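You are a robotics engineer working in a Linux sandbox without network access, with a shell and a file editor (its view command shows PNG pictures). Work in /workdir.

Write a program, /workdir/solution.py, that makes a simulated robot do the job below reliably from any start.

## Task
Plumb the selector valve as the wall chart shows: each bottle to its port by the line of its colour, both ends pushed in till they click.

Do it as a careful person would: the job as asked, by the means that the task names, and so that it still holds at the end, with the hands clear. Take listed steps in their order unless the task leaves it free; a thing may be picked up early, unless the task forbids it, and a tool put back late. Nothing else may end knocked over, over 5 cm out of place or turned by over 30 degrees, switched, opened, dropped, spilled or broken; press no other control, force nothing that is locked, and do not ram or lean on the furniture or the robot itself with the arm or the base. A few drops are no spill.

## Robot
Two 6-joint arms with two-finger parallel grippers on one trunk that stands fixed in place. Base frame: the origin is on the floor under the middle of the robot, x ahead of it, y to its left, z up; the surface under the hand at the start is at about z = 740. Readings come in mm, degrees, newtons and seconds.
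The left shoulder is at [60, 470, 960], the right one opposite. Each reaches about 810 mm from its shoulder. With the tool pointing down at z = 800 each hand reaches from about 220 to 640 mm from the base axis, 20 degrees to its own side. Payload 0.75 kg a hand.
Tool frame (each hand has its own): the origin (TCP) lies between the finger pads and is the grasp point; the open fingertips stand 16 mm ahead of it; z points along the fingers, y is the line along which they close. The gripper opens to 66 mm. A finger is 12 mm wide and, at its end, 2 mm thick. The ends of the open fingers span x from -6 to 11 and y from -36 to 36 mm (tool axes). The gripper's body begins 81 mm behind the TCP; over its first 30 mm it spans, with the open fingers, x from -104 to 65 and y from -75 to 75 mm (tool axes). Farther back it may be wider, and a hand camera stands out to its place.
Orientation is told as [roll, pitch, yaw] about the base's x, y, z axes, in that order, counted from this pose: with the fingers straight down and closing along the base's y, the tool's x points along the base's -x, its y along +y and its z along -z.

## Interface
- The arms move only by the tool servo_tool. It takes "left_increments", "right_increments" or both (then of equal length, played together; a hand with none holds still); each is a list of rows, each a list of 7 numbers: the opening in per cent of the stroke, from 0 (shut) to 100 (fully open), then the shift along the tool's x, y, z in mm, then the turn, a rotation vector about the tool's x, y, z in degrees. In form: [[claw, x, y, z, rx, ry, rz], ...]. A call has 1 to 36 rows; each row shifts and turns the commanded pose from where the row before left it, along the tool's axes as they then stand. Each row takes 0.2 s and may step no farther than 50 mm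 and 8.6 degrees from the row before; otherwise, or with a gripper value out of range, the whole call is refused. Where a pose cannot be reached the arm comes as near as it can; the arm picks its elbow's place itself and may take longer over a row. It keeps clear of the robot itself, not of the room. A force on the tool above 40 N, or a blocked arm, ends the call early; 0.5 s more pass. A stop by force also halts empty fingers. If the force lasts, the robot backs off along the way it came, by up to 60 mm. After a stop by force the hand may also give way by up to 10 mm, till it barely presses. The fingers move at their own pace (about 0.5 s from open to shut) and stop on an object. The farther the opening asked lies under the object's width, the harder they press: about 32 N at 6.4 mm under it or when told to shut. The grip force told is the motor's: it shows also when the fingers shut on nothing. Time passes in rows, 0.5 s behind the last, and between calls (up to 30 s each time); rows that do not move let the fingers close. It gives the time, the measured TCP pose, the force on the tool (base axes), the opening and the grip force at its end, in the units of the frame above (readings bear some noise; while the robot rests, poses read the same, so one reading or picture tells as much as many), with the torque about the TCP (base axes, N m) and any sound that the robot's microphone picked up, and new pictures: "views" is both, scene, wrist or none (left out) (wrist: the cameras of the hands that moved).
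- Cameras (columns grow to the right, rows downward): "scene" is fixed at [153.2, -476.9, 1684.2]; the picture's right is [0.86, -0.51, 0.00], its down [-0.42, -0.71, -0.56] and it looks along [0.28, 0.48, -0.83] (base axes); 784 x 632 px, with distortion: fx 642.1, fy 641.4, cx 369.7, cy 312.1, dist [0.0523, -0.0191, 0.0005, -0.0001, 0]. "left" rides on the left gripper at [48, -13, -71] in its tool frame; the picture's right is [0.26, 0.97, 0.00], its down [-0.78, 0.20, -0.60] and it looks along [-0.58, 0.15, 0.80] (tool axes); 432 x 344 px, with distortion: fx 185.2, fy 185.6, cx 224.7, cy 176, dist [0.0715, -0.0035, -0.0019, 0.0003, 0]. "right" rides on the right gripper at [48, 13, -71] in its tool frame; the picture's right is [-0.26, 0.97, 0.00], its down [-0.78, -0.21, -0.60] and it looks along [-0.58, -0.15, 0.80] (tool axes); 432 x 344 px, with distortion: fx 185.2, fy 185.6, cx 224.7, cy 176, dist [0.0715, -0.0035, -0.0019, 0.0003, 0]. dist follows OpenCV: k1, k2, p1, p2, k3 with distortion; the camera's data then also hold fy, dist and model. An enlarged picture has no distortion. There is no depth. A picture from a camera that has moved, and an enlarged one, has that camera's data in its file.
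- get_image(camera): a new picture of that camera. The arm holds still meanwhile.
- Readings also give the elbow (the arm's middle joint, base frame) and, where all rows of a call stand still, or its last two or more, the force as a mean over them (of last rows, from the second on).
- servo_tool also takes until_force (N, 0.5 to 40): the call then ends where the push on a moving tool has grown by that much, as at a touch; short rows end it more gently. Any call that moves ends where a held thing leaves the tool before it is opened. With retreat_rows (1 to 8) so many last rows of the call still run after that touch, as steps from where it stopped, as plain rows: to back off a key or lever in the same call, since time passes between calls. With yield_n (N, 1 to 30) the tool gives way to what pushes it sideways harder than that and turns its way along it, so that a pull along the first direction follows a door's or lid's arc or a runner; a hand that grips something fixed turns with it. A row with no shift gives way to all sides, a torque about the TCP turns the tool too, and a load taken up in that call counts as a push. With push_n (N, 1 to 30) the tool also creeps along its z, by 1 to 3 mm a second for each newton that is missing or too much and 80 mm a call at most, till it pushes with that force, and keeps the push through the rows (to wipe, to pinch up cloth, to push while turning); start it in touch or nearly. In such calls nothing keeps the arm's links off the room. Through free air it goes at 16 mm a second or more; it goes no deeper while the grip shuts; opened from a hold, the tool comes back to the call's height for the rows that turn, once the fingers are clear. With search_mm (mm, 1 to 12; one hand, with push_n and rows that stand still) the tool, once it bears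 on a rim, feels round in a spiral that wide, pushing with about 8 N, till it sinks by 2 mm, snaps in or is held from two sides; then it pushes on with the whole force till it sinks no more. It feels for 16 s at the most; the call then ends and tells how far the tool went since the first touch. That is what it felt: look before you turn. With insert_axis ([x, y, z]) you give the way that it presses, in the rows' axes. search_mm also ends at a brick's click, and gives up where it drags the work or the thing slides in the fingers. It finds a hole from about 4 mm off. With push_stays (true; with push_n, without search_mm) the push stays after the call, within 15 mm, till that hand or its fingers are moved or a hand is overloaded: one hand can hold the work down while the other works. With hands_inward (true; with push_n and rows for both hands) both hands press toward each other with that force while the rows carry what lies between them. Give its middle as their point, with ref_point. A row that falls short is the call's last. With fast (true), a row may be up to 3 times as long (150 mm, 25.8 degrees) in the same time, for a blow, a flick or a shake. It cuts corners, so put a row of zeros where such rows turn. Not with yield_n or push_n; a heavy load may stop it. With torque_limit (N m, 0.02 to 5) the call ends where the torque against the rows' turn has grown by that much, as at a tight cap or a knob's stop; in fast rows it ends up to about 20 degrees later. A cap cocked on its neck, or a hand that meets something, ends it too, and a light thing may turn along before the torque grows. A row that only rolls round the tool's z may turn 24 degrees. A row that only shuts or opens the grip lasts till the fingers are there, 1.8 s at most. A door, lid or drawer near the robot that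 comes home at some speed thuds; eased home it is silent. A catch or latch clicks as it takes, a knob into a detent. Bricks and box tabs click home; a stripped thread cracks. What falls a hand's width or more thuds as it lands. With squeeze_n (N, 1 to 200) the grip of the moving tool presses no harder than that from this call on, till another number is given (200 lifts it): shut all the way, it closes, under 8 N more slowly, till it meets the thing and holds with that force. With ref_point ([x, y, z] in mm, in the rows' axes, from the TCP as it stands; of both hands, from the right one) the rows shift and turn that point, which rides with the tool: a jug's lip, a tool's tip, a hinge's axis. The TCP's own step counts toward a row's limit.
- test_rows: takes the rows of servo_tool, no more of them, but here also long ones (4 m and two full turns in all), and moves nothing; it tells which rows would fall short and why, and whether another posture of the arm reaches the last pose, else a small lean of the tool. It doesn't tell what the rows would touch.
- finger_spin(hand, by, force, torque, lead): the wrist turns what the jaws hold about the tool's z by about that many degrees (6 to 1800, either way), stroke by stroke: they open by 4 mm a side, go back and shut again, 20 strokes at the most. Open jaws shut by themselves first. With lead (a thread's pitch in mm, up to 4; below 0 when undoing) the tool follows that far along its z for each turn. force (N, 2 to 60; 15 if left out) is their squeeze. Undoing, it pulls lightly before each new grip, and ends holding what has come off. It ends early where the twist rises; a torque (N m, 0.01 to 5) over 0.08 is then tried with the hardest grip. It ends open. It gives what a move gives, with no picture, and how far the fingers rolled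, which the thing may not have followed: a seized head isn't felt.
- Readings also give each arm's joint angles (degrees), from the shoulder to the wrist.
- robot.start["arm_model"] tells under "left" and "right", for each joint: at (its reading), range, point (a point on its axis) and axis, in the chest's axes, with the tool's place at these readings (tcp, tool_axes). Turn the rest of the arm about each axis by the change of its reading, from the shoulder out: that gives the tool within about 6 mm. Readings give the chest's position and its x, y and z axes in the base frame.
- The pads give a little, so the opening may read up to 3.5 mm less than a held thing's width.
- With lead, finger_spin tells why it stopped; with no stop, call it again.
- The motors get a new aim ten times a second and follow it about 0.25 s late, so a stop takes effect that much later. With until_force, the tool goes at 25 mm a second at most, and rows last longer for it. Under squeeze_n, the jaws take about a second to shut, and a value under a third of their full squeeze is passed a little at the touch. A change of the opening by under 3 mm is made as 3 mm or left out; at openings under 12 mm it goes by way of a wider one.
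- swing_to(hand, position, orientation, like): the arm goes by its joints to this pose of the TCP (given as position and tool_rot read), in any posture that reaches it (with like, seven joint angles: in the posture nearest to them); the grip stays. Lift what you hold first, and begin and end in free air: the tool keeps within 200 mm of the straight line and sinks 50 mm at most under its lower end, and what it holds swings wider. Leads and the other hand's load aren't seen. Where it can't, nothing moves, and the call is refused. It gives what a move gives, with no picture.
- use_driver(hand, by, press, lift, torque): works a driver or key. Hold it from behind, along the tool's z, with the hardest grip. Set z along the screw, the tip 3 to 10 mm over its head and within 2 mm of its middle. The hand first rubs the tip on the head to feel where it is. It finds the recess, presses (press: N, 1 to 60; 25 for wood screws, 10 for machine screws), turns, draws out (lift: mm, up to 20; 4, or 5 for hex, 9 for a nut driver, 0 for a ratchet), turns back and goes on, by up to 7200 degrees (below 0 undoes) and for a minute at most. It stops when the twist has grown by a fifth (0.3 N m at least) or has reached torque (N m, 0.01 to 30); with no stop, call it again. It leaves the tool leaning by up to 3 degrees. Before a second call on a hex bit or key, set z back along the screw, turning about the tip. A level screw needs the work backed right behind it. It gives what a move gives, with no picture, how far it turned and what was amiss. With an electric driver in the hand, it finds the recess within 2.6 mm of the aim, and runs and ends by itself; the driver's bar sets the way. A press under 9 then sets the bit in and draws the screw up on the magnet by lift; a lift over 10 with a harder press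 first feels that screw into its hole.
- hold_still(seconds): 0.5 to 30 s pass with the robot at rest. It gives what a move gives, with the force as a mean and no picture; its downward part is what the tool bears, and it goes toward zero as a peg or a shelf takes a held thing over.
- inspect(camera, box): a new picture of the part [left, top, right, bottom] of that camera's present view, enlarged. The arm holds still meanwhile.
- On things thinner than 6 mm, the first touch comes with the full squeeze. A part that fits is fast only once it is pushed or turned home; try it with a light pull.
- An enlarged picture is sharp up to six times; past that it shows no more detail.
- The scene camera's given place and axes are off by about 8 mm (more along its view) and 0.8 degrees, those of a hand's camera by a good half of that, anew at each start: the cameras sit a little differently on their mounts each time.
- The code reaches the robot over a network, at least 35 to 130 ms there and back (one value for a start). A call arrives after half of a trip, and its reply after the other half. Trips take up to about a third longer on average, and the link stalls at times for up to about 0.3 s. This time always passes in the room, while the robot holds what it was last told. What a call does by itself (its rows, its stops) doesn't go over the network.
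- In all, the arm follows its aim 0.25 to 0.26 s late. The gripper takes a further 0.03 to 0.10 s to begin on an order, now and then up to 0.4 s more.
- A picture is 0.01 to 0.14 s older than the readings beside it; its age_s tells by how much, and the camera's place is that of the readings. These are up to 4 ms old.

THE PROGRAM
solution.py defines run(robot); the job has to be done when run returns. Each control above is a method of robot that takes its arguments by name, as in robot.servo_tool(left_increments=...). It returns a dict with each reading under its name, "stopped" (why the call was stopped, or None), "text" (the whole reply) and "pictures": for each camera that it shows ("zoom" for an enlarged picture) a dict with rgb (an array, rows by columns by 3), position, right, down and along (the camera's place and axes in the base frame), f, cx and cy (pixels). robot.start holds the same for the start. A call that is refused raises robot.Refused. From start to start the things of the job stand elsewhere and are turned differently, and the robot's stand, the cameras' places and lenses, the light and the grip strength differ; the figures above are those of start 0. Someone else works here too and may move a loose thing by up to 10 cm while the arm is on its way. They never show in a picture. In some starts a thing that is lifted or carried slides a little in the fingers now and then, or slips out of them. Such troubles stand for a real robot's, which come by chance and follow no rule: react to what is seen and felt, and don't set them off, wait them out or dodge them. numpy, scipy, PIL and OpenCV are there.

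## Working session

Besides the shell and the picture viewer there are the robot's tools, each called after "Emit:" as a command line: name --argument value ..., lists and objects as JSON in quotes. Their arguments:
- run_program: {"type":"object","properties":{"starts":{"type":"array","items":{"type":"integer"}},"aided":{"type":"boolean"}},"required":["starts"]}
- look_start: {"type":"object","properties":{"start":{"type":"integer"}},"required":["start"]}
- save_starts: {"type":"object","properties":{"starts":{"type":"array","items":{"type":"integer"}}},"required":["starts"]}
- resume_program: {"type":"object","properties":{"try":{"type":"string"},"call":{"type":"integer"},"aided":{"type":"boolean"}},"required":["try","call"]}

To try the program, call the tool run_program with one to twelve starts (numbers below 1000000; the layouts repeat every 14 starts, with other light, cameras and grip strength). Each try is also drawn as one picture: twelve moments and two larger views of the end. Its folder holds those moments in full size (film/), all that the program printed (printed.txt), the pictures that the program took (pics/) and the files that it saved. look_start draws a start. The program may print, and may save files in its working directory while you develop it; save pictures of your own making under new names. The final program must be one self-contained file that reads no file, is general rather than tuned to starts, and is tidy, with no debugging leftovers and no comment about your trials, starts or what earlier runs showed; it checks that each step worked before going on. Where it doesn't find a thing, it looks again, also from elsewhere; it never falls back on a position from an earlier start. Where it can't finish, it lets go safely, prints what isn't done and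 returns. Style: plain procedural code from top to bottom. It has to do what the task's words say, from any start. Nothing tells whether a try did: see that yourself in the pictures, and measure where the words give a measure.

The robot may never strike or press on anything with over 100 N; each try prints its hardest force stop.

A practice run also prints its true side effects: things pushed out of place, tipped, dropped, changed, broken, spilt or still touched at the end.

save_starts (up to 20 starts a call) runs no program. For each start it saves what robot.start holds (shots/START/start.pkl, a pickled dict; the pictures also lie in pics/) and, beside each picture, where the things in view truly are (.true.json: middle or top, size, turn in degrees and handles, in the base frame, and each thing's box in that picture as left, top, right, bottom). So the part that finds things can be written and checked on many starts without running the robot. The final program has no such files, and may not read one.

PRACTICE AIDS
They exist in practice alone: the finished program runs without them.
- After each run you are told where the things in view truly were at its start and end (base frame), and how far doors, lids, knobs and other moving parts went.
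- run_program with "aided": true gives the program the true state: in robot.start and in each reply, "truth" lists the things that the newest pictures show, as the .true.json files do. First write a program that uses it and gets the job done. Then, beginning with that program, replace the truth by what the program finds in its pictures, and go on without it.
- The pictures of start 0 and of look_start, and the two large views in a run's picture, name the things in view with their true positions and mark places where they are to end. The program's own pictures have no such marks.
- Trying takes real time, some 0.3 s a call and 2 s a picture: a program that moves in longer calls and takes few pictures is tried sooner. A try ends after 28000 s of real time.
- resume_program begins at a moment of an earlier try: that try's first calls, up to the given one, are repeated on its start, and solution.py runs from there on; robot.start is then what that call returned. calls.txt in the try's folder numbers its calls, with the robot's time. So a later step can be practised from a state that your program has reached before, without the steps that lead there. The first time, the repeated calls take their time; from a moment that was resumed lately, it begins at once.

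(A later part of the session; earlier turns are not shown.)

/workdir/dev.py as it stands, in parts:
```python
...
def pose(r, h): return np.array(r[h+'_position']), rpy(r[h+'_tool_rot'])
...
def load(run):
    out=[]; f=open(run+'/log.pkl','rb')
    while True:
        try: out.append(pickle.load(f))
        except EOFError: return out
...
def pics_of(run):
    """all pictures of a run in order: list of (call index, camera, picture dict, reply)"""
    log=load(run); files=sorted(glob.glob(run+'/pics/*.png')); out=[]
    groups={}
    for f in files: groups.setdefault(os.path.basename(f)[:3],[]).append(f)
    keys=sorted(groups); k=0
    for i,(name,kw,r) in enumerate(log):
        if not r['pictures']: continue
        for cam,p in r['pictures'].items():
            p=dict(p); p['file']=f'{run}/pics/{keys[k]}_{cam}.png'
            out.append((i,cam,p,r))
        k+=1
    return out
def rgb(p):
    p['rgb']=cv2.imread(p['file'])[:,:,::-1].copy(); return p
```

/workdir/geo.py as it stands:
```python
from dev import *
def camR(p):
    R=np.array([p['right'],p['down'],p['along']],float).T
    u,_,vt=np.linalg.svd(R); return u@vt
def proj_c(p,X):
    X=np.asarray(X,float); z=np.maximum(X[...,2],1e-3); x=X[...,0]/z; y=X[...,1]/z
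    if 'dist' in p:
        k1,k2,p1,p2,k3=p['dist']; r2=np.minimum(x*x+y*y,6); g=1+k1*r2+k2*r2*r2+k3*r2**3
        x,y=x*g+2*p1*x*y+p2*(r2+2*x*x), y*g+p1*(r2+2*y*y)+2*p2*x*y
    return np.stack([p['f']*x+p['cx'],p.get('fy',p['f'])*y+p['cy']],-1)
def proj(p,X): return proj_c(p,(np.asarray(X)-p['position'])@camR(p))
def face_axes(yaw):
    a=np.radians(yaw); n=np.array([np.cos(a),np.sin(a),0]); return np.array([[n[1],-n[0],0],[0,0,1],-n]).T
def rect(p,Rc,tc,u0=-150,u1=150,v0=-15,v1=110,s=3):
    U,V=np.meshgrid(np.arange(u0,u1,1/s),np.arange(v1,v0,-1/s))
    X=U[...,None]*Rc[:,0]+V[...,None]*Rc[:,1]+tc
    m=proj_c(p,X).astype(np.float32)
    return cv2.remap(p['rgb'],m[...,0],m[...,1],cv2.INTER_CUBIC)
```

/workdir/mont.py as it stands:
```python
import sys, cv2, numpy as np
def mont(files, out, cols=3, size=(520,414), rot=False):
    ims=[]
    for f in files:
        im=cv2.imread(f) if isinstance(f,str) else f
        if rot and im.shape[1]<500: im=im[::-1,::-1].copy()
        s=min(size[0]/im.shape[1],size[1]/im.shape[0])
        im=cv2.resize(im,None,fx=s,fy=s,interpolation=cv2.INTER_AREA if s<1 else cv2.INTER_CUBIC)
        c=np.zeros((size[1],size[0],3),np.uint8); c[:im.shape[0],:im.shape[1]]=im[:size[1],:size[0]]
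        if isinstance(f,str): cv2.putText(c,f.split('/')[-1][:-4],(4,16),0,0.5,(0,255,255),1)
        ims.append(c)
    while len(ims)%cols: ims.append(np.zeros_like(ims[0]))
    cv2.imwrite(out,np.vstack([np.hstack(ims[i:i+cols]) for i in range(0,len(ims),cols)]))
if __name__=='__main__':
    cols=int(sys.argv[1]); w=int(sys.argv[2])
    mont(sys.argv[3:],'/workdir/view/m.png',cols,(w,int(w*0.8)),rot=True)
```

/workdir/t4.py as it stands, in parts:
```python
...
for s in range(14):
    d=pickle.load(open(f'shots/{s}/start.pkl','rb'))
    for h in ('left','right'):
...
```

```bash
cd /workdir; python3 - <<'EOF'
s=open('dev.py').read()
s=s.replace("""        if not r['pictures']: continue
""","""        if 'left_position' in r: last=r
        if not r['pictures']: continue
""").replace("out.append((i,cam,p,r))","out.append((i,cam,p,last))")
open('dev.py','w').write(s)
EOF
python3 t4.py
```

```text
left [ 48.2 -12.4 -70. ] 33.0 [13.8 -4.7 15. ] [ 8.2 10.6 15. ] sep 15.3
left [ 48.  -12.5 -70.2] 13.0 [ 6.5  5.3 15. ] [ 7.8  0.4 15. ] sep -4.9
left [ 48.  -12.4 -70.2] 0.0 [ 7.9 -5.4 15. ] [ 7.7 -7.3 15. ] sep -1.9
left [ 47.9 -12.4 -70.4] 66.0 [ 18.  -21.1  15. ] [ 6.6 23.9 15. ] sep 45.0
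right [ 47.9  12.2 -71.2] 33.0 [ 14.6 -14.   15. ] [14.9 20.2 15. ] sep 34.2
right [ 48.1  12.2 -71.2] 13.0 [14.8 -3.9 15. ] [15.1 10.  15. ] sep 13.9
right [ 47.9  12.3 -71.2] 0.0 [14.5  4.1 15. ] [  9.7 -11.8  15. ] sep -15.9
right [ 47.6  12.3 -71.1] 65.8 [ 21.9 -42.3  15. ] [14.9 37.1 15. ] sep 79.4
0 left [ 48.4 -12.8 -70.3] [ 4.1  3.  15. ] sep 48.2 9.1 185.2 | 0 right [ 48.   12.3 -71.2] [18.5  4.2 15. ] sep 65.9 -6.8 185.2 | 
1 left [ 47.9 -12.9 -69.7] [ 3.   7.1 15. ] sep 56.4 5.7 185.2 | 1 right [ 48.4  13.3 -71.2] [ 9.8 -5.4 15. ] sep 52.6 -24.2 185.2 | 
2 left [ 48.2 -13.2 -70. ] [15.1  2.3 15. ] sep 69.6 13.5 185.2 | 2 right [ 47.6  13.5 -71.2] [20.6  5.1 15. ] sep 79.3 -2.6 185.2 | 
3 left [ 48.  -13.  -69.8] [15.8 -5.6 15. ] sep 73.2 -0.6 185.2 | 3 right [ 47.4  12.8 -71.1] [15.3 -4.1 15. ] sep 61.7 -13.2 185.2 | 
4 left [ 48.2 -12.8 -70.3] [ 3.9  0.2 15. ] sep 67.2 -0.5 185.2 | 4 right [ 48.   13.3 -71.1] [10.6 -2.7 15. ] sep 47.4 -5.5 185.2 | 
5 left [ 48.1 -12.7 -70.2] [14.5  2.  15. ] sep 66.9 14.7 185.2 | 5 right [ 48.   12.  -71.1] [ 5.3  1.5 15. ] sep 64.1 1.0 185.2 | 
6 left [ 48.  -12.6 -70.1] [12.2  3.8 15. ] sep 50.2 19.3 185.2 | 6 right [ 48.3  12.3 -71.4] [13.7 -5.  15. ] sep 51.9 -16.4 185.2 | 
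7 left [ 48.3 -12.8 -70. ] [16.6  3.6 15. ] sep 79.7 10.6 185.2 | 7 right [ 47.3  12.5 -71.2] [ 6.1 -0.6 15. ] sep 69.3 0.6 185.2 | 
8 left [ 48.  -12.8 -70.1] [ 3.2 -6.3 15. ] sep 54.6 -2.7 185.2 | 8 right [ 48.   13.5 -71.2] [ 8.2 -6.8 15. ] sep 55.5 0.8 185.2 | 
9 left [ 48.  -12.6 -69.8] [17.4  2.2 15. ] sep 74.0 9.0 185.2 | 9 right [ 48.1  12.  -71.2] [16.9  2.6 15. ] sep 54.1 -10.0 185.2 | 
10 left [ 47.9 -12.5 -69.8] [12.  -6.1 15. ] sep 54.2 -2.5 185.2 | 10 right [ 48.5  12.6 -71.1] [17.1 -2.8 15. ] sep 47.9 -9.5 185.2 | 
11 left [ 48.1 -12.6 -70.1] [16.4 -2.  15. ] sep 65.1 10.9 185.2 | 11 right [ 47.6  12.5 -71. ] [ 4.1 -7.  15. ] sep 55.9 -2.1 185.2 | 
12 left [ 47.9 -12.8 -70.3] [16.3 -2.  15. ] sep 61.9 11.1 185.2 | 12 right [ 48.5  12.8 -71.3] [ 5.  3. 15.] sep 69.3 0.6 185.2 | 
13 left [ 48.3 -12.8 -70.2] [ 3.8  0.1 15. ] sep 67.5 0.2 185.2 | 13 right [ 48.2  12.4 -71.2] [15.9  0.6 15. ] sep 71.5 -12.0 185.2 | 
```

View /workdir/view/m.png

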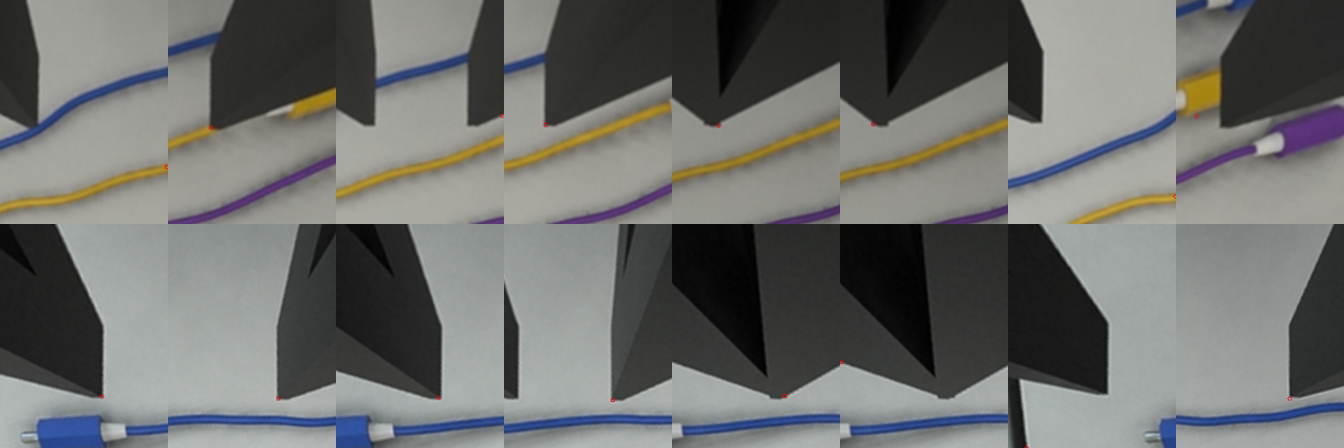

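```bash
cd /workdir; cat >> geo.py <<'EOF'
J6=[0,1,3,4,5,6]
def fk(m,q):
    R=np.eye(3); t=np.zeros(3); ax=[]; pts=[]
    for j,a in zip(J6,q):
        w=np.array(m['axis'][j]); w=w/np.linalg.norm(w); c=np.array(m['point'][j])+[0,0,960]
        ax.append(R@w); pts.append(R@c+t)
        Q=Rot.from_rotvec(w*(a-m['at'][j]),degrees=True).as_matrix()
        t=t+R@(c-Q@c); R=R@Q
    p=R@(np.array(m['tcp'])+[0,0,960])+t; Rt=R@Rot.from_matrix(np.array(m['tool_axes']).T).as_matrix()
    J=np.array([np.r_[np.radians(1)*np.cross(a,p-c),a] for a,c in zip(ax,pts)]).T
    return p,Rt,J
def ik(m,p,R,q):
    q=np.array(q,float)
    for _ in range(30):
        p0,Ra,J=fk(m,q); e=np.r_[p-p0,Rot.from_matrix(R@Ra.T).as_rotvec(degrees=True)]
        d=np.linalg.solve(J,e); q+=d*min(1,15/np.abs(d).max())
        if np.abs(d).max()<1e-4: break
    return q
EOF
cat > t5.py <<'EOF'
from geo import *
np.set_printoptions(suppress=True,linewidth=200)
log=load('runs/003_start0'); s=log[0][2]
for h in ('left','right'):
    m=s['arm_model'][h]; p,R=pose(s,h); qp=np.array(s[h+'_joint angles'])[J6]
    for name,kw,r in log[1:]:
        if name!='servo_tool' or h+'_increments' not in kw: continue
        for row in kw[h+'_increments']:
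            p=p+R@row[1:4]; R=R@Rot.from_rotvec(row[4:],degrees=True).as_matrix()
        q=np.array(r[h+'_joint angles'])[J6]; qr=ik(m,*pose(r,h),q); qc=ik(m,p,R,q)
        print(h[0],'moved',(qr-qp).round(1),'cmd-read',(qc-qr).round(2),'modelerr',np.abs(qr-q).max().round(2)); qp=qr
EOF
python3 t5.py
```

```text
l moved [ 15.7  17.5 -11.1 -29.7  -3.3  48.2] cmd-read [ 0.07  0.76 -0.47 -0.27  0.04  0.05] modelerr 0.07
l moved [ -7.6   3.2   5.3  -1.5 -11.5  -1.6] cmd-read [-0.09  0.53  0.75 -0.42 -0.45  0.07] modelerr 0.08
l moved [-4.5  2.8  0.9 -0.9 -5.4 -1.8] cmd-read [ 0.01  0.68  0.52 -0.61 -0.31  0.23] modelerr 0.1
l moved [-0.8 -8.4 19.5 -2.6 -7.8  4.5] cmd-read [ 0.   -1.44  0.59 -0.68 -0.41  0.72] modelerr 0.12
l moved [  1.4  23.6 -47.9   4.3  19.9 -11.3] cmd-read [ 0.07  0.56 -0.11 -0.04 -0.15 -0.05] modelerr 0.11
l moved [ 0.   2.1  0.7 -0.2 -2.9  1.6] cmd-read [ 0.07  0.51  0.86 -0.25 -0.49  0.37] modelerr 0.13
l moved [ -2.6 -11.5  27.5  -2.7 -12.9   5.3] cmd-read [-0.16 -1.94  0.78 -0.42 -0.45  0.36] modelerr 0.09
l moved [-0.1  1.5  0.5 -1.6 -3.9  3. ] cmd-read [-0.05  0.71  0.63 -0.29 -0.29  0.33] modelerr 0.11
l moved [ 3.  -0.1  1.6 -0.1  0.7  3.2] cmd-read [ 0.21  0.19  0.35 -0.03  0.1   0.2 ] modelerr 0.13
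l moved [ 0.  -1.9 -0.2  1.4  4.1 -2.8] cmd-read [ 0.16 -2.11  0.2  -0.05 -0.17  0.08] modelerr 0.18
l moved [ -0.3  -5.9  -3.8  23.1   7.9 -12.8] cmd-read [-0.12 -2.19  0.04  0.04 -0.21  0.09] modelerr 0.14
l moved [ 11.4   1.4   2.8 -35.6   4.2  24.4] cmd-read [ 0.25  0.83  0.29 -0.16  0.36  0.28] modelerr 0.07
l moved [ -6.2 -23.9  39.2   6.6 -35.9 -29.2] cmd-read [-0.24 -1.36  0.5   0.39 -0.39 -0.34] modelerr 0.1
l moved [  1.4  51.8 -98.1  10.3  66.8  22.1] cmd-read [-1.33 -0.1   1.2   5.33  4.57 14.3 ] modelerr 1.2
l moved [  2.3 -47.2  72.5   8.1 -36.8 -19. ] cmd-read [  2.44  12.5  -22.9    1.19  14.12  12.39] modelerr 0.08
l moved [ -8.    0.4  -5.7  21.2   6.  -15.4] cmd-read [  2.87  11.19 -17.91  -0.01   7.34  17.88] modelerr 0.06
l moved [-0.1  0.1 -0.1  0.2  0.2 -0.1] cmd-read [  2.99  11.13 -17.78  -0.17   7.11  18.03] modelerr 0.08
l moved [-0.   0.  -0.1  0.   0.  -0. ] cmd-read [  3.    11.09 -17.72  -0.17   7.08  18.05] modelerr 0.09
l moved [ 0.   0.   0.  -0.1 -0.   0.1] cmd-read [  2.97  11.08 -17.73  -0.08   7.13  17.99] modelerr 0.08
l moved [-11.3  -9.2   3.3   0.1   7.3 -39. ] cmd-read [ 6.17  2.93 -6.06 -0.15  2.28 20.89] modelerr 0.06
r moved [  8.8  -5.2  27.4 -29.8 -40.6  20.3] cmd-read [ 0.08 -1.2   0.51 -0.14 -0.45  0.29] modelerr 0.11
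r moved [-6.4 12.7 -7.4 -1.2 -8.5 -2.5] cmd-read [-0.33  0.7  -0.26 -0.37 -0.52  0.06] modelerr 0.13
r moved [-3.2  8.5 -7.3  0.5 -2.2 -3.1] cmd-read [-0.29  0.49 -0.08 -0.22 -0.61  0.22] modelerr 0.12
r moved [  5.7   6.  -10.8   0.5   6.4   3.1] cmd-read [ 0.11  0.15  0.43 -0.18 -0.48  0.59] modelerr 0.13
r moved [-12.6  -8.3  17.9   1.  -12.3  -9.4] cmd-read [-0.43 -1.67  0.72 -0.41 -0.48  0.13] modelerr 0.05
r moved [-0.1  1.2  1.1 -5.  -3.9  5.3] cmd-read [-0.33  0.87  0.51 -0.77 -0.51  0.65] modelerr 0.2
r moved [  5.2   6.8 -11.4   2.3   6.5   1.1] cmd-read [ 0.16  0.77 -0.73 -0.07  0.35  0.3 ] modelerr 0.13
r moved [ 0.   4.9 -0.2 -5.4 -3.8  6.5] cmd-read [ 0.14  0.76 -0.25 -0.21 -0.12  0.1 ] modelerr 0.05
r moved [ 2.1 -1.2  6.5 -5.9 -1.6  8. ] cmd-read [ 0.13 -1.39  0.18 -0.29 -0.25  0.31] modelerr 0.11
r moved [ 0.  -5.2  0.   6.8  3.7 -7.5] cmd-read [ 0.1  -1.41 -0.17  0.    0.25 -0.18] modelerr 0.07
r moved [ -0.   -7.2  -4.2  29.1  24.4 -25.7] cmd-read [-0.27 -1.47 -0.31  0.07  0.06 -0.07] modelerr 0.09
r moved [  9.3  -6.3  22.6 -69.3 -22.7  70.8] cmd-read [ 0.18 -1.11  0.52 -0.73  0.08  0.63] modelerr 0.11
r moved [  6.9  16.3 -38.5  43.1  36.1  -9.2] cmd-read [ 0.12  0.52 -0.08  0.15 -0.19  0.35] modelerr 0.17
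r moved [ -31.9  -23.7   41.9   59.1  -45.6 -138.3] cmd-read [-0.06 -1.06  0.27 -1.35 -0.18  1.33] modelerr 0.29
r moved [ 24.7  -6.  -11.1 -43.5  30.8  91.6] cmd-read [ 0.13 -0.67 -0.49  0.26  0.14 -0.02] modelerr 0.09
r moved [ -6.4   6.9 -13.8  17.6  18.9 -15.9] cmd-read [-0.16  0.74 -0.4   0.06  0.25 -0.08] modelerr 0.09
r moved [-0.   0.1 -0.2  0.   0.3 -0. ] cmd-read [-0.14  0.63 -0.16  0.02 -0.1  -0.05] modelerr 0.05
r moved [-0.1 -0.   0.   0.2 -0.1 -0.2] cmd-read [-0.05  0.64 -0.17 -0.15  0.    0.2 ] modelerr 0.1
r moved [ 0.  -0.   0.  -0.1 -0.1  0. ] cmd-read [-0.05  0.65 -0.18 -0.09  0.09  0.18] modelerr 0.11
r moved [ -2.1   0.1 -12.   -0.   13.3   4.7] cmd-read [-0.05 -0.68 -0.08 -0.08 -0.1   0.47] modelerr 0.12
```

```bash
cd /workdir; rm -f view/m.png; cat > t6.py <<'EOF'
from geo import *
from mont import mont
H=np.zeros((50,90)); ims=[]
for s in range(14):
    d=pickle.load(open(f'shots/{s}/start.pkl','rb'))
    for h in ('left','right'):
        im=d['pictures'][h]['rgb']; f=im.astype(np.float32)
        v=f.max(2); sat=(v-f.min(2))/(v+1); sel=(sat<0.3)&(v>np.percentile(v,60))&(v<250)
        w=np.median(f[sel]/f[sel].mean(1,keepdims=True),0); g=f/w
        hsv=cv2.cvtColor(g/255,cv2.COLOR_RGB2HSV); m=hsv[...,2]>0.15
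        H+=np.histogram2d(hsv[...,1][m],hsv[...,0][m],bins=(50,90),range=((0,1),(0,360)))[0]
        if h=='left': print(s,w.round(2),np.median(v[sel]),end=' | ')
        if (s%2==0)==(h=='left') and s<12: ims.append(im[::-1,::-1,::-1].copy())
h=np.log(1+H); h=(h/h.max()*255).astype(np.uint8); h=cv2.applyColorMap(cv2.resize(h[::-1],(1440,300),interpolation=cv2.INTER_NEAREST),cv2.COLORMAP_JET)
for a in range(0,360,30): cv2.putText(h,str(a),(a*4,12),0,0.4,(255,255,255))
mont(ims,'view/m.png',4,(360,287)); cv2.imwrite('view/m.png',np.vstack([cv2.imread('view/m.png'),h]))
EOF
python3 t6.py
```

```text
0 [1.01 1.01 0.98] 159.0 | 1 [0.98 1.03 0.99] 179.0 | 2 [1.09 1.01 0.9 ] 210.0 | 3 [1.   1.02 0.97] 189.0 | 4 [0.98 1.02 1.  ] 188.0 | 5 [1.04 1.01 0.94] 192.0 | 6 [1.02 1.02 0.96] 176.0 | 7 [1.02 1.02 0.95] 154.0 | 8 [1.05 1.02 0.93] 183.0 | 9 [0.98 1.02 1.  ] 164.0 | 10 [1.01 1.02 0.98] 195.0 | 11 [1.06 1.   0.94] 193.0 | 12 [1.01 1.02 0.97] 183.0 | 13 [0.95 1.01 1.04] 222.0 | 
```

View /workdir/view/m.png

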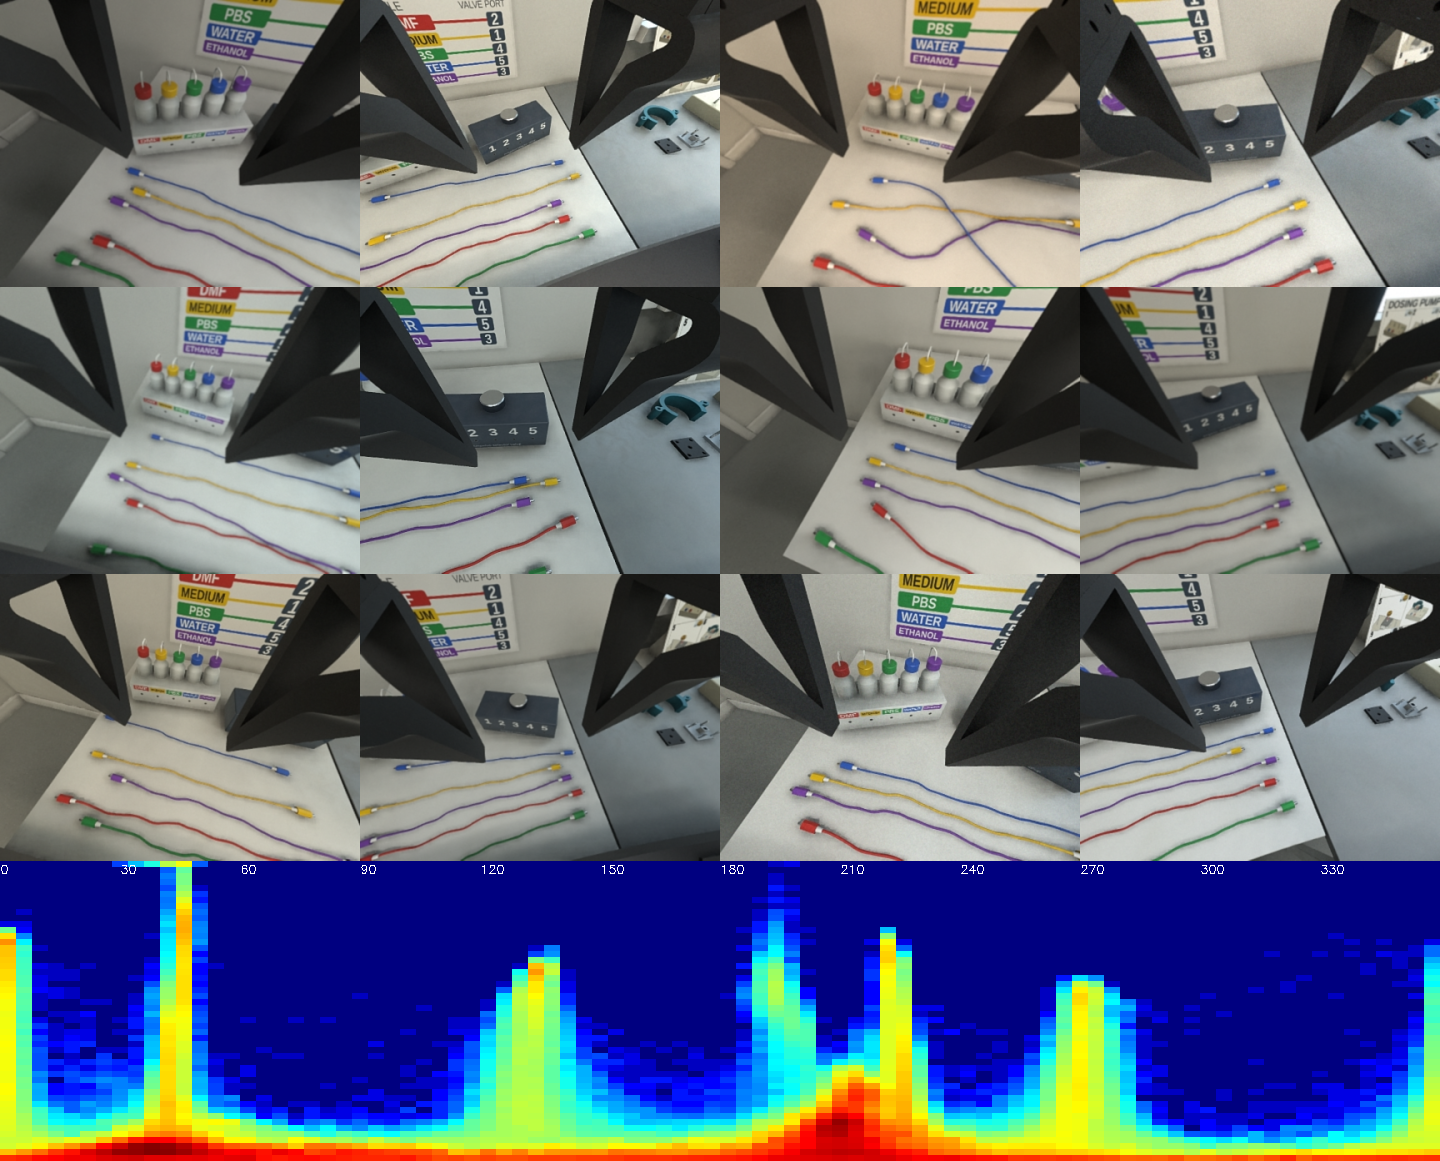

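```bash
cd /workdir; python3 - <<'EOF'
from dev import *
log=load('runs/003_start0')
r=log[20][2]; print(r['stopped']); print('\n'.join(l for l in r['text'].split('\n') if not l.startswith(('right_','chest'))))
print([k for k in r if not k.startswith(('left_','right_'))])
print(log[0][2]['arm_model']['left']['range'])
EOF
```

```text
None
time_s: 26.1
left_position: [398.0, 11.6, 869.1]
left_tool_rot: [0.8, -30.3, 47.8]
left_contact_force: [-0.1, 1.7, 0.6]
left_torque: [0.11, 0.01, 0.07]
left_finger_gap: 66.0
left_grasp_force: 0.0
left_joint angles: [63.0, 69.7, 0.0, 13.9, -29.1, 106.7, 105.1]
left_elbow: [197.0, 201.0, 1007.9]
left hand out of reach, approached as far as the arm can: row 10 (row 10: joint 2 at its end (1 is at the shoulder); short by 8.0 mm and 3.0 degrees)
left joints allow a turn about the tool's z of: [280.0, -70.0]
['stopped', 'text', 'time_s', 'left hand out of reach, approached as far as the arm can', "left joints allow a turn about the tool's z of", 'chest position', 'chest axes', 'truth', 'pictures']
[[-175.0, 175.0], [-104.0, 70.0], [0.0, 0.0], [2.0, 178.0], [-175.0, 175.0], [-105.0, 126.0], [-175.0, 175.0]]
```

```bash
cd /workdir; mkdir -p src; cat > src/a_base.py <<'EOF'
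"""Plumb the selector valve as the wall chart shows.

Units are mm, degrees and newtons.  A pose is a pair (position, axes); the axes are the columns of a matrix.
"""
from itertools import permutations, product
from types import SimpleNamespace

import cv2
import numpy as np
from scipy.optimize import least_squares, linear_sum_assignment
from scipy.spatial.transform import Rotation

HANDS = ("left", "right")
SIDE = {"left": 1.0, "right": -1.0}
UP = np.array([0.0, 0.0, 1.0])
TOOL_DOWN = np.diag([-1.0, 1.0, -1.0])
TABLE = 740.0
STROKE = 66.0
TIP = np.array([11.0, 0.0, 16.0])       # tool frame: midway between the fingertip corners that face the camera
JOINTS = [0, 1, 3, 4, 5, 6]
PLAY_LOW = np.array([-0.2, -1.4, -0.3, -0.2, -0.3, -0.1])      # how far friction lets a joint trail its command
PLAY_HIGH = np.array([0.15, 0.6, 0.55, 0.1, 0.2, 0.3])

HUES = {"red": 0.0, "yellow": 44.0, "green": 133.0, "blue": 222.0, "purple": 270.0}

# A plug's frame lies in the middle of its eight-sided body, with x along the pin.
PLUG_RADIUS = 6.5
PLUG_HALF = 13.0
PIN = 9.0
COLLAR = 11.0
PRISM = np.array([[x, r * np.cos(a), r * np.sin(a)] for x in (-PLUG_HALF, PLUG_HALF)
                  for r in [PLUG_RADIUS / np.cos(np.pi / 8)] for a in np.pi / 8 + np.arange(8) * np.pi / 4])


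class Trouble(Exception):
    """A step did not work."""


# ---------------------------------------------------------------- geometry

def turn(vector):
    return Rotation.from_rotvec(vector, degrees=True).as_matrix()


def turn_vector(matrix):
    return Rotation.from_matrix(matrix).as_rotvec(degrees=True)


def unit(vector):
    return vector / np.linalg.norm(vector)


def heading(vector):
    return np.degrees(np.arctan2(vector[1], vector[0]))


def swing(start, end):
    """The shortest turn that takes one direction into another."""
    axis = np.cross(unit(start), unit(end))
    return turn(axis / max(np.linalg.norm(axis), 1e-9) * np.degrees(np.arctan2(np.linalg.norm(axis), unit(start) @ unit(end))))


def tool_axes(yaw, tilt, lean=0.0):
    """Fingers tilted forward along a heading, the hand leaning sideways about that heading."""
    return turn([0, 0, yaw]) @ turn([lean, 0, 0]) @ turn([0, -tilt, 0]) @ TOOL_DOWN


def chain(outer, inner):
    return outer[0] + outer[1] @ inner[0], outer[1] @ inner[1]


def inverse(pose):
    return -pose[1].T @ pose[0], pose[1].T


def placed(pose, points):
    return pose[0] + np.asarray(points, float) @ pose[1].T


# ---------------------------------------------------------------- arm model

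def forward(arm, angles):
    """The tool's pose at these joint angles, its Jacobian and the joints' places."""
    shift, axes, lines = np.zeros(3), np.eye(3), []
    for point, axis, change in zip(arm.points, arm.axes, angles - arm.rest):
        lines.append((shift + axes @ point, axes @ axis))
        step = cv2.Rodrigues(axis * np.radians(change))[0]
        shift, axes = shift + axes @ (point - step @ point), axes @ step
    pose = chain((shift, axes), arm.rest_pose)
    points, directions = np.array(lines).transpose(1, 0, 2)
    return pose, np.hstack([np.radians(np.cross(directions, pose[0] - points)), directions]).T, points


def solve(arm, pose, seed):
    """Joint angles near the seed that give the pose, or None."""
    angles = np.array(seed, float)
    for _ in range(40):
        at, jacobian, _ = forward(arm, angles)
        miss = np.r_[pose[0] - at[0], turn_vector(pose[1] @ at[1].T)]
        if np.abs(miss).max() < 0.005:
            return angles
        step = np.linalg.lstsq(jacobian, miss, rcond=1e-6)[0]
        angles += step * min(1.0, 15.0 / max(np.abs(step).max(), 1e-9))
    return None


def new_arm(start, hand):
    model = start["arm_model"][hand]
    chest = np.array(start["chest position"])
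    arm = SimpleNamespace(
        hand=hand, points=np.array(model["point"])[JOINTS] + chest,
        axes=np.array([unit(np.array(model["axis"][j])) for j in JOINTS]),
        rest=np.array(model["at"])[JOINTS], limits=np.array(model["range"])[JOINTS],
        rest_pose=(np.array(model["tcp"]) + chest, Rotation.from_matrix(np.array(model["tool_axes"]).T).as_matrix()),
        claw=100.0, skew=np.eye(3), tip_shift=np.zeros(3), held=None)
    take_reading(arm, start)
    arm.aim = arm.pose
    arm.mount = chain(inverse(arm.pose), camera_pose(start["pictures"][hand]))
    return arm


def take_reading(arm, reply):
    hand = arm.hand
    arm.pose = (np.array(reply[hand + "_position"]),
                Rotation.from_euler("xyz", reply[hand + "_tool_rot"], degrees=True).as_matrix() @ TOOL_DOWN)
    read = np.array(reply[hand + "_joint angles"])[JOINTS]
    finer = solve(arm, arm.pose, read)
    arm.angles = finer if finer is not None and np.abs(finer - read).max() < 1.0 else read
    arm.gap = reply[hand + "_finger_gap"]
    arm.force = np.array(reply[hand + "_contact_force"])


def true_pose(arm):
    """The read pose, corrected by the tilt that the hand's camera has shown."""
    return arm.pose[0], arm.skew @ arm.pose[1]


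def as_read(arm, pose):
    return pose[0], arm.skew.T @ pose[1]

EOF
cat > src/b_see.py <<'EOF'

# ---------------------------------------------------------------- pictures

def camera_pose(picture):
    axes = np.array([picture["right"], picture["down"], picture["along"]], float).T
    return np.array(picture["position"], float), Rotation.from_matrix(axes).as_matrix()


def white_point(picture):
    """The colour cast of a camera, from the bright and nearly grey parts of a picture."""
    pixels = picture["rgb"].reshape(-1, 3).astype(np.float32)
    top = pixels.max(1)
    grey = (top - pixels.min(1) < 0.3 * top) & (top >= np.percentile(top, 60)) & (top < 250)
    if grey.sum() < 200:
        return np.ones(3, np.float32)
    return np.median(pixels[grey] / pixels[grey].mean(1, keepdims=True), axis=0)


def make_view(cell, camera, picture):
    """A colour-balanced picture with its lens and the best known pose of its camera."""
    view = SimpleNamespace(image=picture["rgb"].astype(np.float32) / cell.white[camera], pose=camera_pose(picture),
                           focal=np.array([picture["f"], picture.get("fy", picture["f"])]),
                           centre=np.array([picture["cx"], picture["cy"]]),
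                           dist=np.array(picture.get("dist", np.zeros(5)), float), tool=None)
    if camera in HANDS:
        arm = cell.arms[camera]
        position, axes = chain(view.pose, inverse(arm.mount))
        view.tool = position, arm.skew @ axes
        view.pose = chain(view.tool, (arm.mount[0] + arm.tip_shift, arm.mount[1]))
    return view


def project(view, points):
    local = (np.asarray(points, float) - view.pose[0]) @ view.pose[1]
    x, y = np.moveaxis(local[..., :2] / np.maximum(local[..., 2:], 1.0), -1, 0)
    k1, k2, p1, p2, k3 = view.dist
    r2 = np.minimum(x * x + y * y, 4.0)
    radial = 1 + r2 * (k1 + r2 * (k2 + r2 * k3))
    bent = np.stack([x * radial + 2 * p1 * x * y + p2 * (r2 + 2 * x * x),
                     y * radial + p1 * (r2 + 2 * y * y) + 2 * p2 * x * y], -1)
    return bent * view.focal + view.centre


def rays(view, pixels):
    plain = (np.asarray(pixels, float).reshape(-1, 1, 2) - view.centre) / view.focal
    flat = cv2.undistortPoints(plain, np.eye(3), view.dist).reshape(-1, 2)
    return np.c_[flat, np.ones(len(flat))] @ view.pose[1].T


def flatten(view, frame, x_range, y_range, scale):
    """The picture as it lies on the x-y plane of a frame, and each new pixel's x and y there."""
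    x, y = np.meshgrid(np.arange(*x_range, 1 / scale), np.arange(*y_range[::-1], -1 / scale))
    source = project(view, placed(frame, np.stack([x, y, 0 * x], -1))).astype(np.float32)
    return cv2.remap(view.image, source[..., 0], source[..., 1], cv2.INTER_LINEAR), np.stack([x, y], -1)


def colour_mask(image, colour, least=0.42):
    """Pixels of one line colour; the mask's edge lies where the colour has faded by half."""
    hue, saturation, value = cv2.split(cv2.cvtColor(cv2.GaussianBlur(image, (0, 0), 0.7), cv2.COLOR_RGB2HSV))
    near = np.abs((hue - HUES[colour] + 180) % 360 - 180) < (15 if colour == "blue" else 22)
    chroma = np.where(near, saturation * value, 0).astype(np.float32)
    sure = near & (saturation > least) & (chroma > 18)
    peak = cv2.dilate(np.where(sure, chroma, 0).astype(np.float32), np.ones((5, 5)))
    return ((peak > 0) & (chroma > 0.5 * peak)).astype(np.uint8)


def disc(radius):
    size = 2 * max(1, int(round(radius))) + 1
    return cv2.getStructuringElement(cv2.MORPH_ELLIPSE, (size, size))


def sample(image, pixels):
    """The image's values at these pixels; zero outside it."""
    x, y = np.round(pixels).astype(int).T
    inside = (x >= 0) & (y >= 0) & (x < image.shape[1]) & (y < image.shape[0])
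    return np.where(inside, image[np.where(inside, y, 0), np.where(inside, x, 0)], 0)


def peak_offset(score, row, column):
    """Where the top of a peak lies within its pixel, as (columns, rows)."""
    if not (0 < row < score.shape[0] - 1 and 0 < column < score.shape[1] - 1):
        return np.zeros(2)
    lines = score[row, column - 1:column + 2], score[row - 1:row + 2, column]
    return np.array([0.5 * (a - c) / min(a - 2 * b + c, -1e-9) for a, b, c in lines])


# ---------------------------------------------------------------- fingertips

def fingertip_shift(view, gap):
    """How far the camera sits from where it is said to be, seen from the two fingertip corners; or None."""
    scale = 6.0
    plane = chain(view.tool, (TIP, np.eye(3)))
    x, y = np.meshgrid(np.arange(-7, 3, 1 / scale), np.arange(5, -5, -1 / scale))
    corners = []
    for side in (-1, 1):
        image, grid = flatten(view, plane, (-19, 15), (side * gap / 2 - 16, side * gap / 2 + 16), scale)
        darkness = 1 - np.clip(image.max(2) + np.ptp(image, axis=2), 0, 0.8 * np.percentile(image.max(2), 85)) / 255
        shape = cv2.GaussianBlur(((side * y > 0) & (x < -0.4 * np.maximum(side * y - 0.5, 0))).astype(np.float32), (0, 0), 1.2)
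        score = cv2.matchTemplate(darkness.astype(np.float32), shape, cv2.TM_CCOEFF_NORMED)
        row, column = np.unravel_index(score.argmax(), score.shape)
        if score[row, column] < 0.8:
            return None
        corners.append(grid[row, column] - [x[0, 0], y[0, 0]] + peak_offset(score, row, column) * [1, -1] / scale)
    apart = corners[1] - corners[0]
    if abs(apart[0]) > 2.0 or abs(apart[1] / gap - 1) > 0.15:
        return None
    camera = chain(inverse(view.tool), view.pose)[0]
    middle = TIP + np.r_[np.mean(corners, axis=0), 0]
    return TIP - camera - (middle - camera) * gap / apart[1]


# ---------------------------------------------------------------- plugs

def outline(view, points):
    return cv2.convexHull(project(view, points).astype(np.float32))[:, 0].astype(float)


def outside_by(polygon, pixels):
    """How far each pixel lies outside a convex polygon (negative inside)."""
    edges = np.roll(polygon, -1, 0) - polygon
    normals = np.c_[edges[:, 1], -edges[:, 0]] / np.maximum(np.hypot(*edges.T), 1e-9)[:, None]
    return (pixels @ normals.T - (polygon * normals).sum(1)).max(1)


def pixels_per_mm(view, point):
    return view.focal[0] / max((point - view.pose[0]) @ view.pose[1][:, 2], 20.0)


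def fit_plug(view, mask, plug, spread):
    """Fit the outline of a plug's body to a colour mask.

    spread tells how far the guess may be off along and about the plug's own axes.  Edges inside the outline
    count for little, since something may hide a part of the body.  Gives the pose, and the shares of the
    outline that the mask's edge follows and of the area that the mask fills.
    """
    def moved(change):
        return chain(plug, (change[:3], turn(change[3:])))

    contours = cv2.findContours(mask, cv2.RETR_LIST, cv2.CHAIN_APPROX_NONE)[0]
    if not contours:
        return plug, 0.0, 0.0
    edge = np.concatenate(contours)[:, 0].astype(float)
    ring = PRISM[:8] * [0, 1, 1]
    tail = np.r_[ring * 0.72 - [PLUG_HALF, 0, 0], ring * 0.8 - [PLUG_HALF + 40, 0, 0]]
    change = np.zeros(6)
    for reach, slack in ((7.0, 2.0), (3.0, 0.8), (1.2, 0.3), (0.7, 0.15)):
        pose = moved(change)
        scale = pixels_per_mm(view, pose[0])
        near = np.abs(outside_by(outline(view, placed(pose, PRISM)), edge)) < reach * scale + 1
        points = edge[near & (outside_by(outline(view, placed(pose, tail)), edge) > 0)]
        if len(points) < 15:
            return pose, 0.0, 0.0
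        points = points[::1 + len(points) // 250]
        width = max(slack * scale, 0.6)

        def residuals(trial):
            off = (outside_by(outline(view, placed(moved(trial), PRISM)), points) + 0.5) / width
            soft = np.where(off > 0, off / (1 + off * off) ** 0.25, off / np.sqrt(1 + off * off))
            return np.r_[soft * np.sqrt(60 / len(points)), trial / spread]

        change = least_squares(residuals, change, diff_step=None, x_scale=spread, max_nfev=25).x
    pose = moved(change)
    polygon = outline(view, placed(pose, PRISM))
    followed = np.abs(outside_by(polygon, edge) + 0.5) < max(0.3 * scale, 1.0)
    area = cv2.fillConvexPoly(np.zeros_like(mask), np.round(polygon).astype(np.int32), 1)
    length = np.abs(np.roll(polygon, -1, 0) - polygon).max(1).sum()
    return pose, followed.sum() / length, (area & mask).sum() / max(cv2.contourArea(polygon.astype(np.float32)), 1)


def lying_plugs(view, colour):
    """The poses of the plugs of one colour that seem to lie on the table, each with the quality of its fit."""
    mask = colour_mask(view.image, colour)
    level = TABLE + PLUG_RADIUS
    rows, columns = np.nonzero(mask)
    if not len(rows):
        return []
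    depth = (level - view.pose[0][2]) / np.minimum(rays(view, np.c_[columns, rows])[:, 2], -1e-3)
    thickness = np.zeros(mask.shape, np.float32)
    filled = cv2.morphologyEx(mask, cv2.MORPH_CLOSE, np.ones((2, 2)))
    thickness[rows, columns] = cv2.distanceTransform(filled, cv2.DIST_L2, 5)[rows, columns] * depth / view.focal[0]
    count, labels, _, centres = cv2.connectedComponentsWithStats((thickness > 3.8).astype(np.uint8))
    found = []
    for label in range(1, count):
        ray = rays(view, centres[label])[0]
        if unit(ray)[2] > -0.25 or thickness[labels == label].max() > 13:
            continue
        centre = view.pose[0] + ray * (level - view.pose[0][2]) / ray[2]
        if any(np.linalg.norm(centre - plug[0]) < 10 for plug, _ in found):
            continue
        guesses = [(centre, turn([0, 0, yaw])) for yaw in range(0, 360, 10)]
        guess = max(guesses, key=lambda pose: plug_likeness(view, mask, pose))
        plug, followed, fill = fit_plug(view, mask, guess, np.array([15, 15, 15, 5, 4, 20.0]))
        if followed > 0.4 and fill > 0.55 and abs(plug[0][2] - level) < 0.25 * (view.pose[0][2] - level):
            found.append((plug, followed))
    return found


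def plug_likeness(view, mask, plug):
    """High where the mask shows a body, then a gap at the white collar, then the line, and nothing at the pin."""
    def share(xs, ys, z=0.0):
        return sample(mask, project(view, placed(plug, [[x, y, z] for x in xs for y in ys]))).mean()

    line = np.mean([share([x], np.arange(-4, 4.1)) > 0 for x in (-27, -30, -33)])
    return (2 * share(np.arange(-11, 11.1, 2), (-4, 0, 4)) - share(np.arange(-10, 10.1, 2), (-11, 11))
            + line - 0.5 * share((-20, -22), (-1, 0, 1)) - 0.5 * share((26, 29, 32), (-2, 0, 2)))

EOF
cat > lib.py <<'EOF'
import glob, pickle, os, time
for _f in sorted(glob.glob('/workdir/src/*.py')): exec(compile(open(_f).read(),_f,'exec'))
from dev import Rec, load, pics_of, rgb
np.set_printoptions(suppress=True,linewidth=200,precision=2)
def cell_of(start):
    return SimpleNamespace(arms={h:new_arm(start,h) for h in HANDS}, white={c:white_point(p) for c,p in start['pictures'].items()})
def draw_plug(im,view,plug,col=(255,255,255)):
    cv2.polylines(im,[np.round(outline(view,placed(plug,PRISM))*16).astype(np.int32)],True,col,1,cv2.LINE_AA,4)
    a,b=np.round(project(view,placed(plug,[[13,0,0],[22,0,0]]))).astype(int); cv2.line(im,tuple(map(int,a)),tuple(map(int,b)),(0,255,255),1)
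def bgr(view): return np.clip(view.image,0,255).astype(np.uint8)[:,:,::-1].copy()
def start_of(run):
    s=load(run)[0][2]
    for i,cam,p,r in pics_of(run):
        if i==0: s['pictures'][cam]=rgb(p)
    return s
EOF
rm -f view/m.png; cat > t7.py <<'EOF'
from lib import *
from mont import mont
import json
run='runs/003_start0'; cell=cell_of(start_of(run))
for ci,cam,p,r in pics_of(run):
    if ci in (22,23,25,28,29,52,53,55,58,59):
        h='left' if ci<30 else 'right'; v=make_view(cell,h,rgb(p)); print(h,cam,r[h+'_finger_gap'],fingertip_shift(v,r[h+'_finger_gap']))
ims=[]
for s in range(14):
    d=pickle.load(open(f'shots/{s}/start.pkl','rb')); cell=cell_of(d)
    print(s,[fingertip_shift(make_view(cell,h,d['pictures'][h]),66) for h in HANDS],end=' ')
    for cam in ('left','right','scene'):
        v=make_view(cell,cam,d['pictures'][cam]); im=bgr(v); t=time.time(); n=0
        for c in HUES:
            for plug,q in lying_plugs(v,c): draw_plug(im,v,plug); n+=1
        T=[t for t in json.load(open(f'shots/{s}/pics/000_{cam}.true.json'))['things'] if 'conn' in t['name']]
        print(cam,n,'/',len(T),round(time.time()-t,1),end=' ')
        if s in (0,2,5) : ims.append(im)
    print()
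mont(ims,'view/m.png',3,(500,400),rot=True)
EOF
python3 t7.py
```

```text
left left 33.0 [1.16 7.12 4.  ]
left zoom 33.0 [1.39 6.93 3.1 ]
left zoom 13.0 [1.33 6.93 3.42]
left left 66.0 [1.18 7.09 3.51]
left zoom 66.0 [1.33 6.98 3.06]
right right 33.0 [-5.41 -3.34  4.38]
right zoom 33.0 [-5.16 -3.32  3.72]
right zoom 13.0 [-5.2  -3.36  3.95]
right right 65.8 [-5.31 -3.28  3.99]
right zoom 65.8 [-5.21 -3.35  3.69]
0 [array([1.43, 7.25, 3.03]), array([-4.54, -4.13,  0.86])] left 5 / 9 0.4 right 4 / 9 0.2 scene 10 / 9 0.6 
1 [array([ 4.15, -1.33,  2.51]), array([11.46, -2.75, -3.45])] left 4 / 10 0.5 right 0 / 10 0.4 scene 8 / 10 0.4 
2 [array([ 5.14,  0.7 , -4.87]), array([3.57, 4.13, 3.96])] left 5 / 10 0.3 right 1 / 10 0.5 scene 5 / 10 0.5 
3 [array([-8.28,  6.65,  9.43]), array([ 4.82,  5.64, -5.37])] left 5 / 10 0.4 right 1 / 10 0.2 scene 6 / 10 0.7 
4 [array([ 6.31, -0.08,  2.03]), array([-1.33, -4.89, -2.43])] left 4 / 9 0.3 right 3 / 9 0.3 scene 6 / 9 0.7 
5 [array([ 4.68, -1.14, -1.46]), array([ 6.96, -1.06, -2.18])] left 8 / 10 0.5 right 2 / 10 0.2 scene 3 / 10 0.6 
6 [array([0.97, 3.76, 8.26]), array([ 3.96,  0.9 , -1.62])] left 6 / 10 0.2 right 6 / 10 0.3 scene 10 / 10 0.6 
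7 [array([-0.43,  3.69,  0.34]), array([2.83, 0.14, 4.58])] left 5 / 10 0.3 right 1 / 10 0.2 scene 8 / 10 0.5 
8 [array([ 8.12,  1.37, -2.31]), array([2.18, 0.83, 2.76])] left 5 / 10 0.4 right 1 / 10 0.2 scene 9 / 10 0.4 
9 [array([ 0.28,  3.42, -5.32]), array([ 0.11,  2.52, -3.11])] left 7 / 10 0.3 right 0 / 10 0.2 scene 1 / 10 0.4 
10 [array([-3.62, -0.38,  3.02]), array([-1.98,  1.99,  1.71])] left 5 / 10 0.2 right 3 / 10 0.4 scene 7 / 10 0.6 
11 [array([-0.21,  1.74,  0.15]), array([ 6.8 ,  3.41, -1.97])] left 7 / 10 0.7 right 1 / 10 0.2 scene 7 / 10 0.6 
12 [array([-0.59, -0.16,  1.36]), array([ 4.04, -3.53,  4.42])] left 5 / 10 0.2 right 0 / 10 0.1 scene 8 / 10 0.8 
13 [array([5.89, 0.31, 3.15]), array([-2.18, -1.38,  7.12])] left 5 / 10 0.3 right 2 / 10 0.3 scene 26 / 10 0.6 
```

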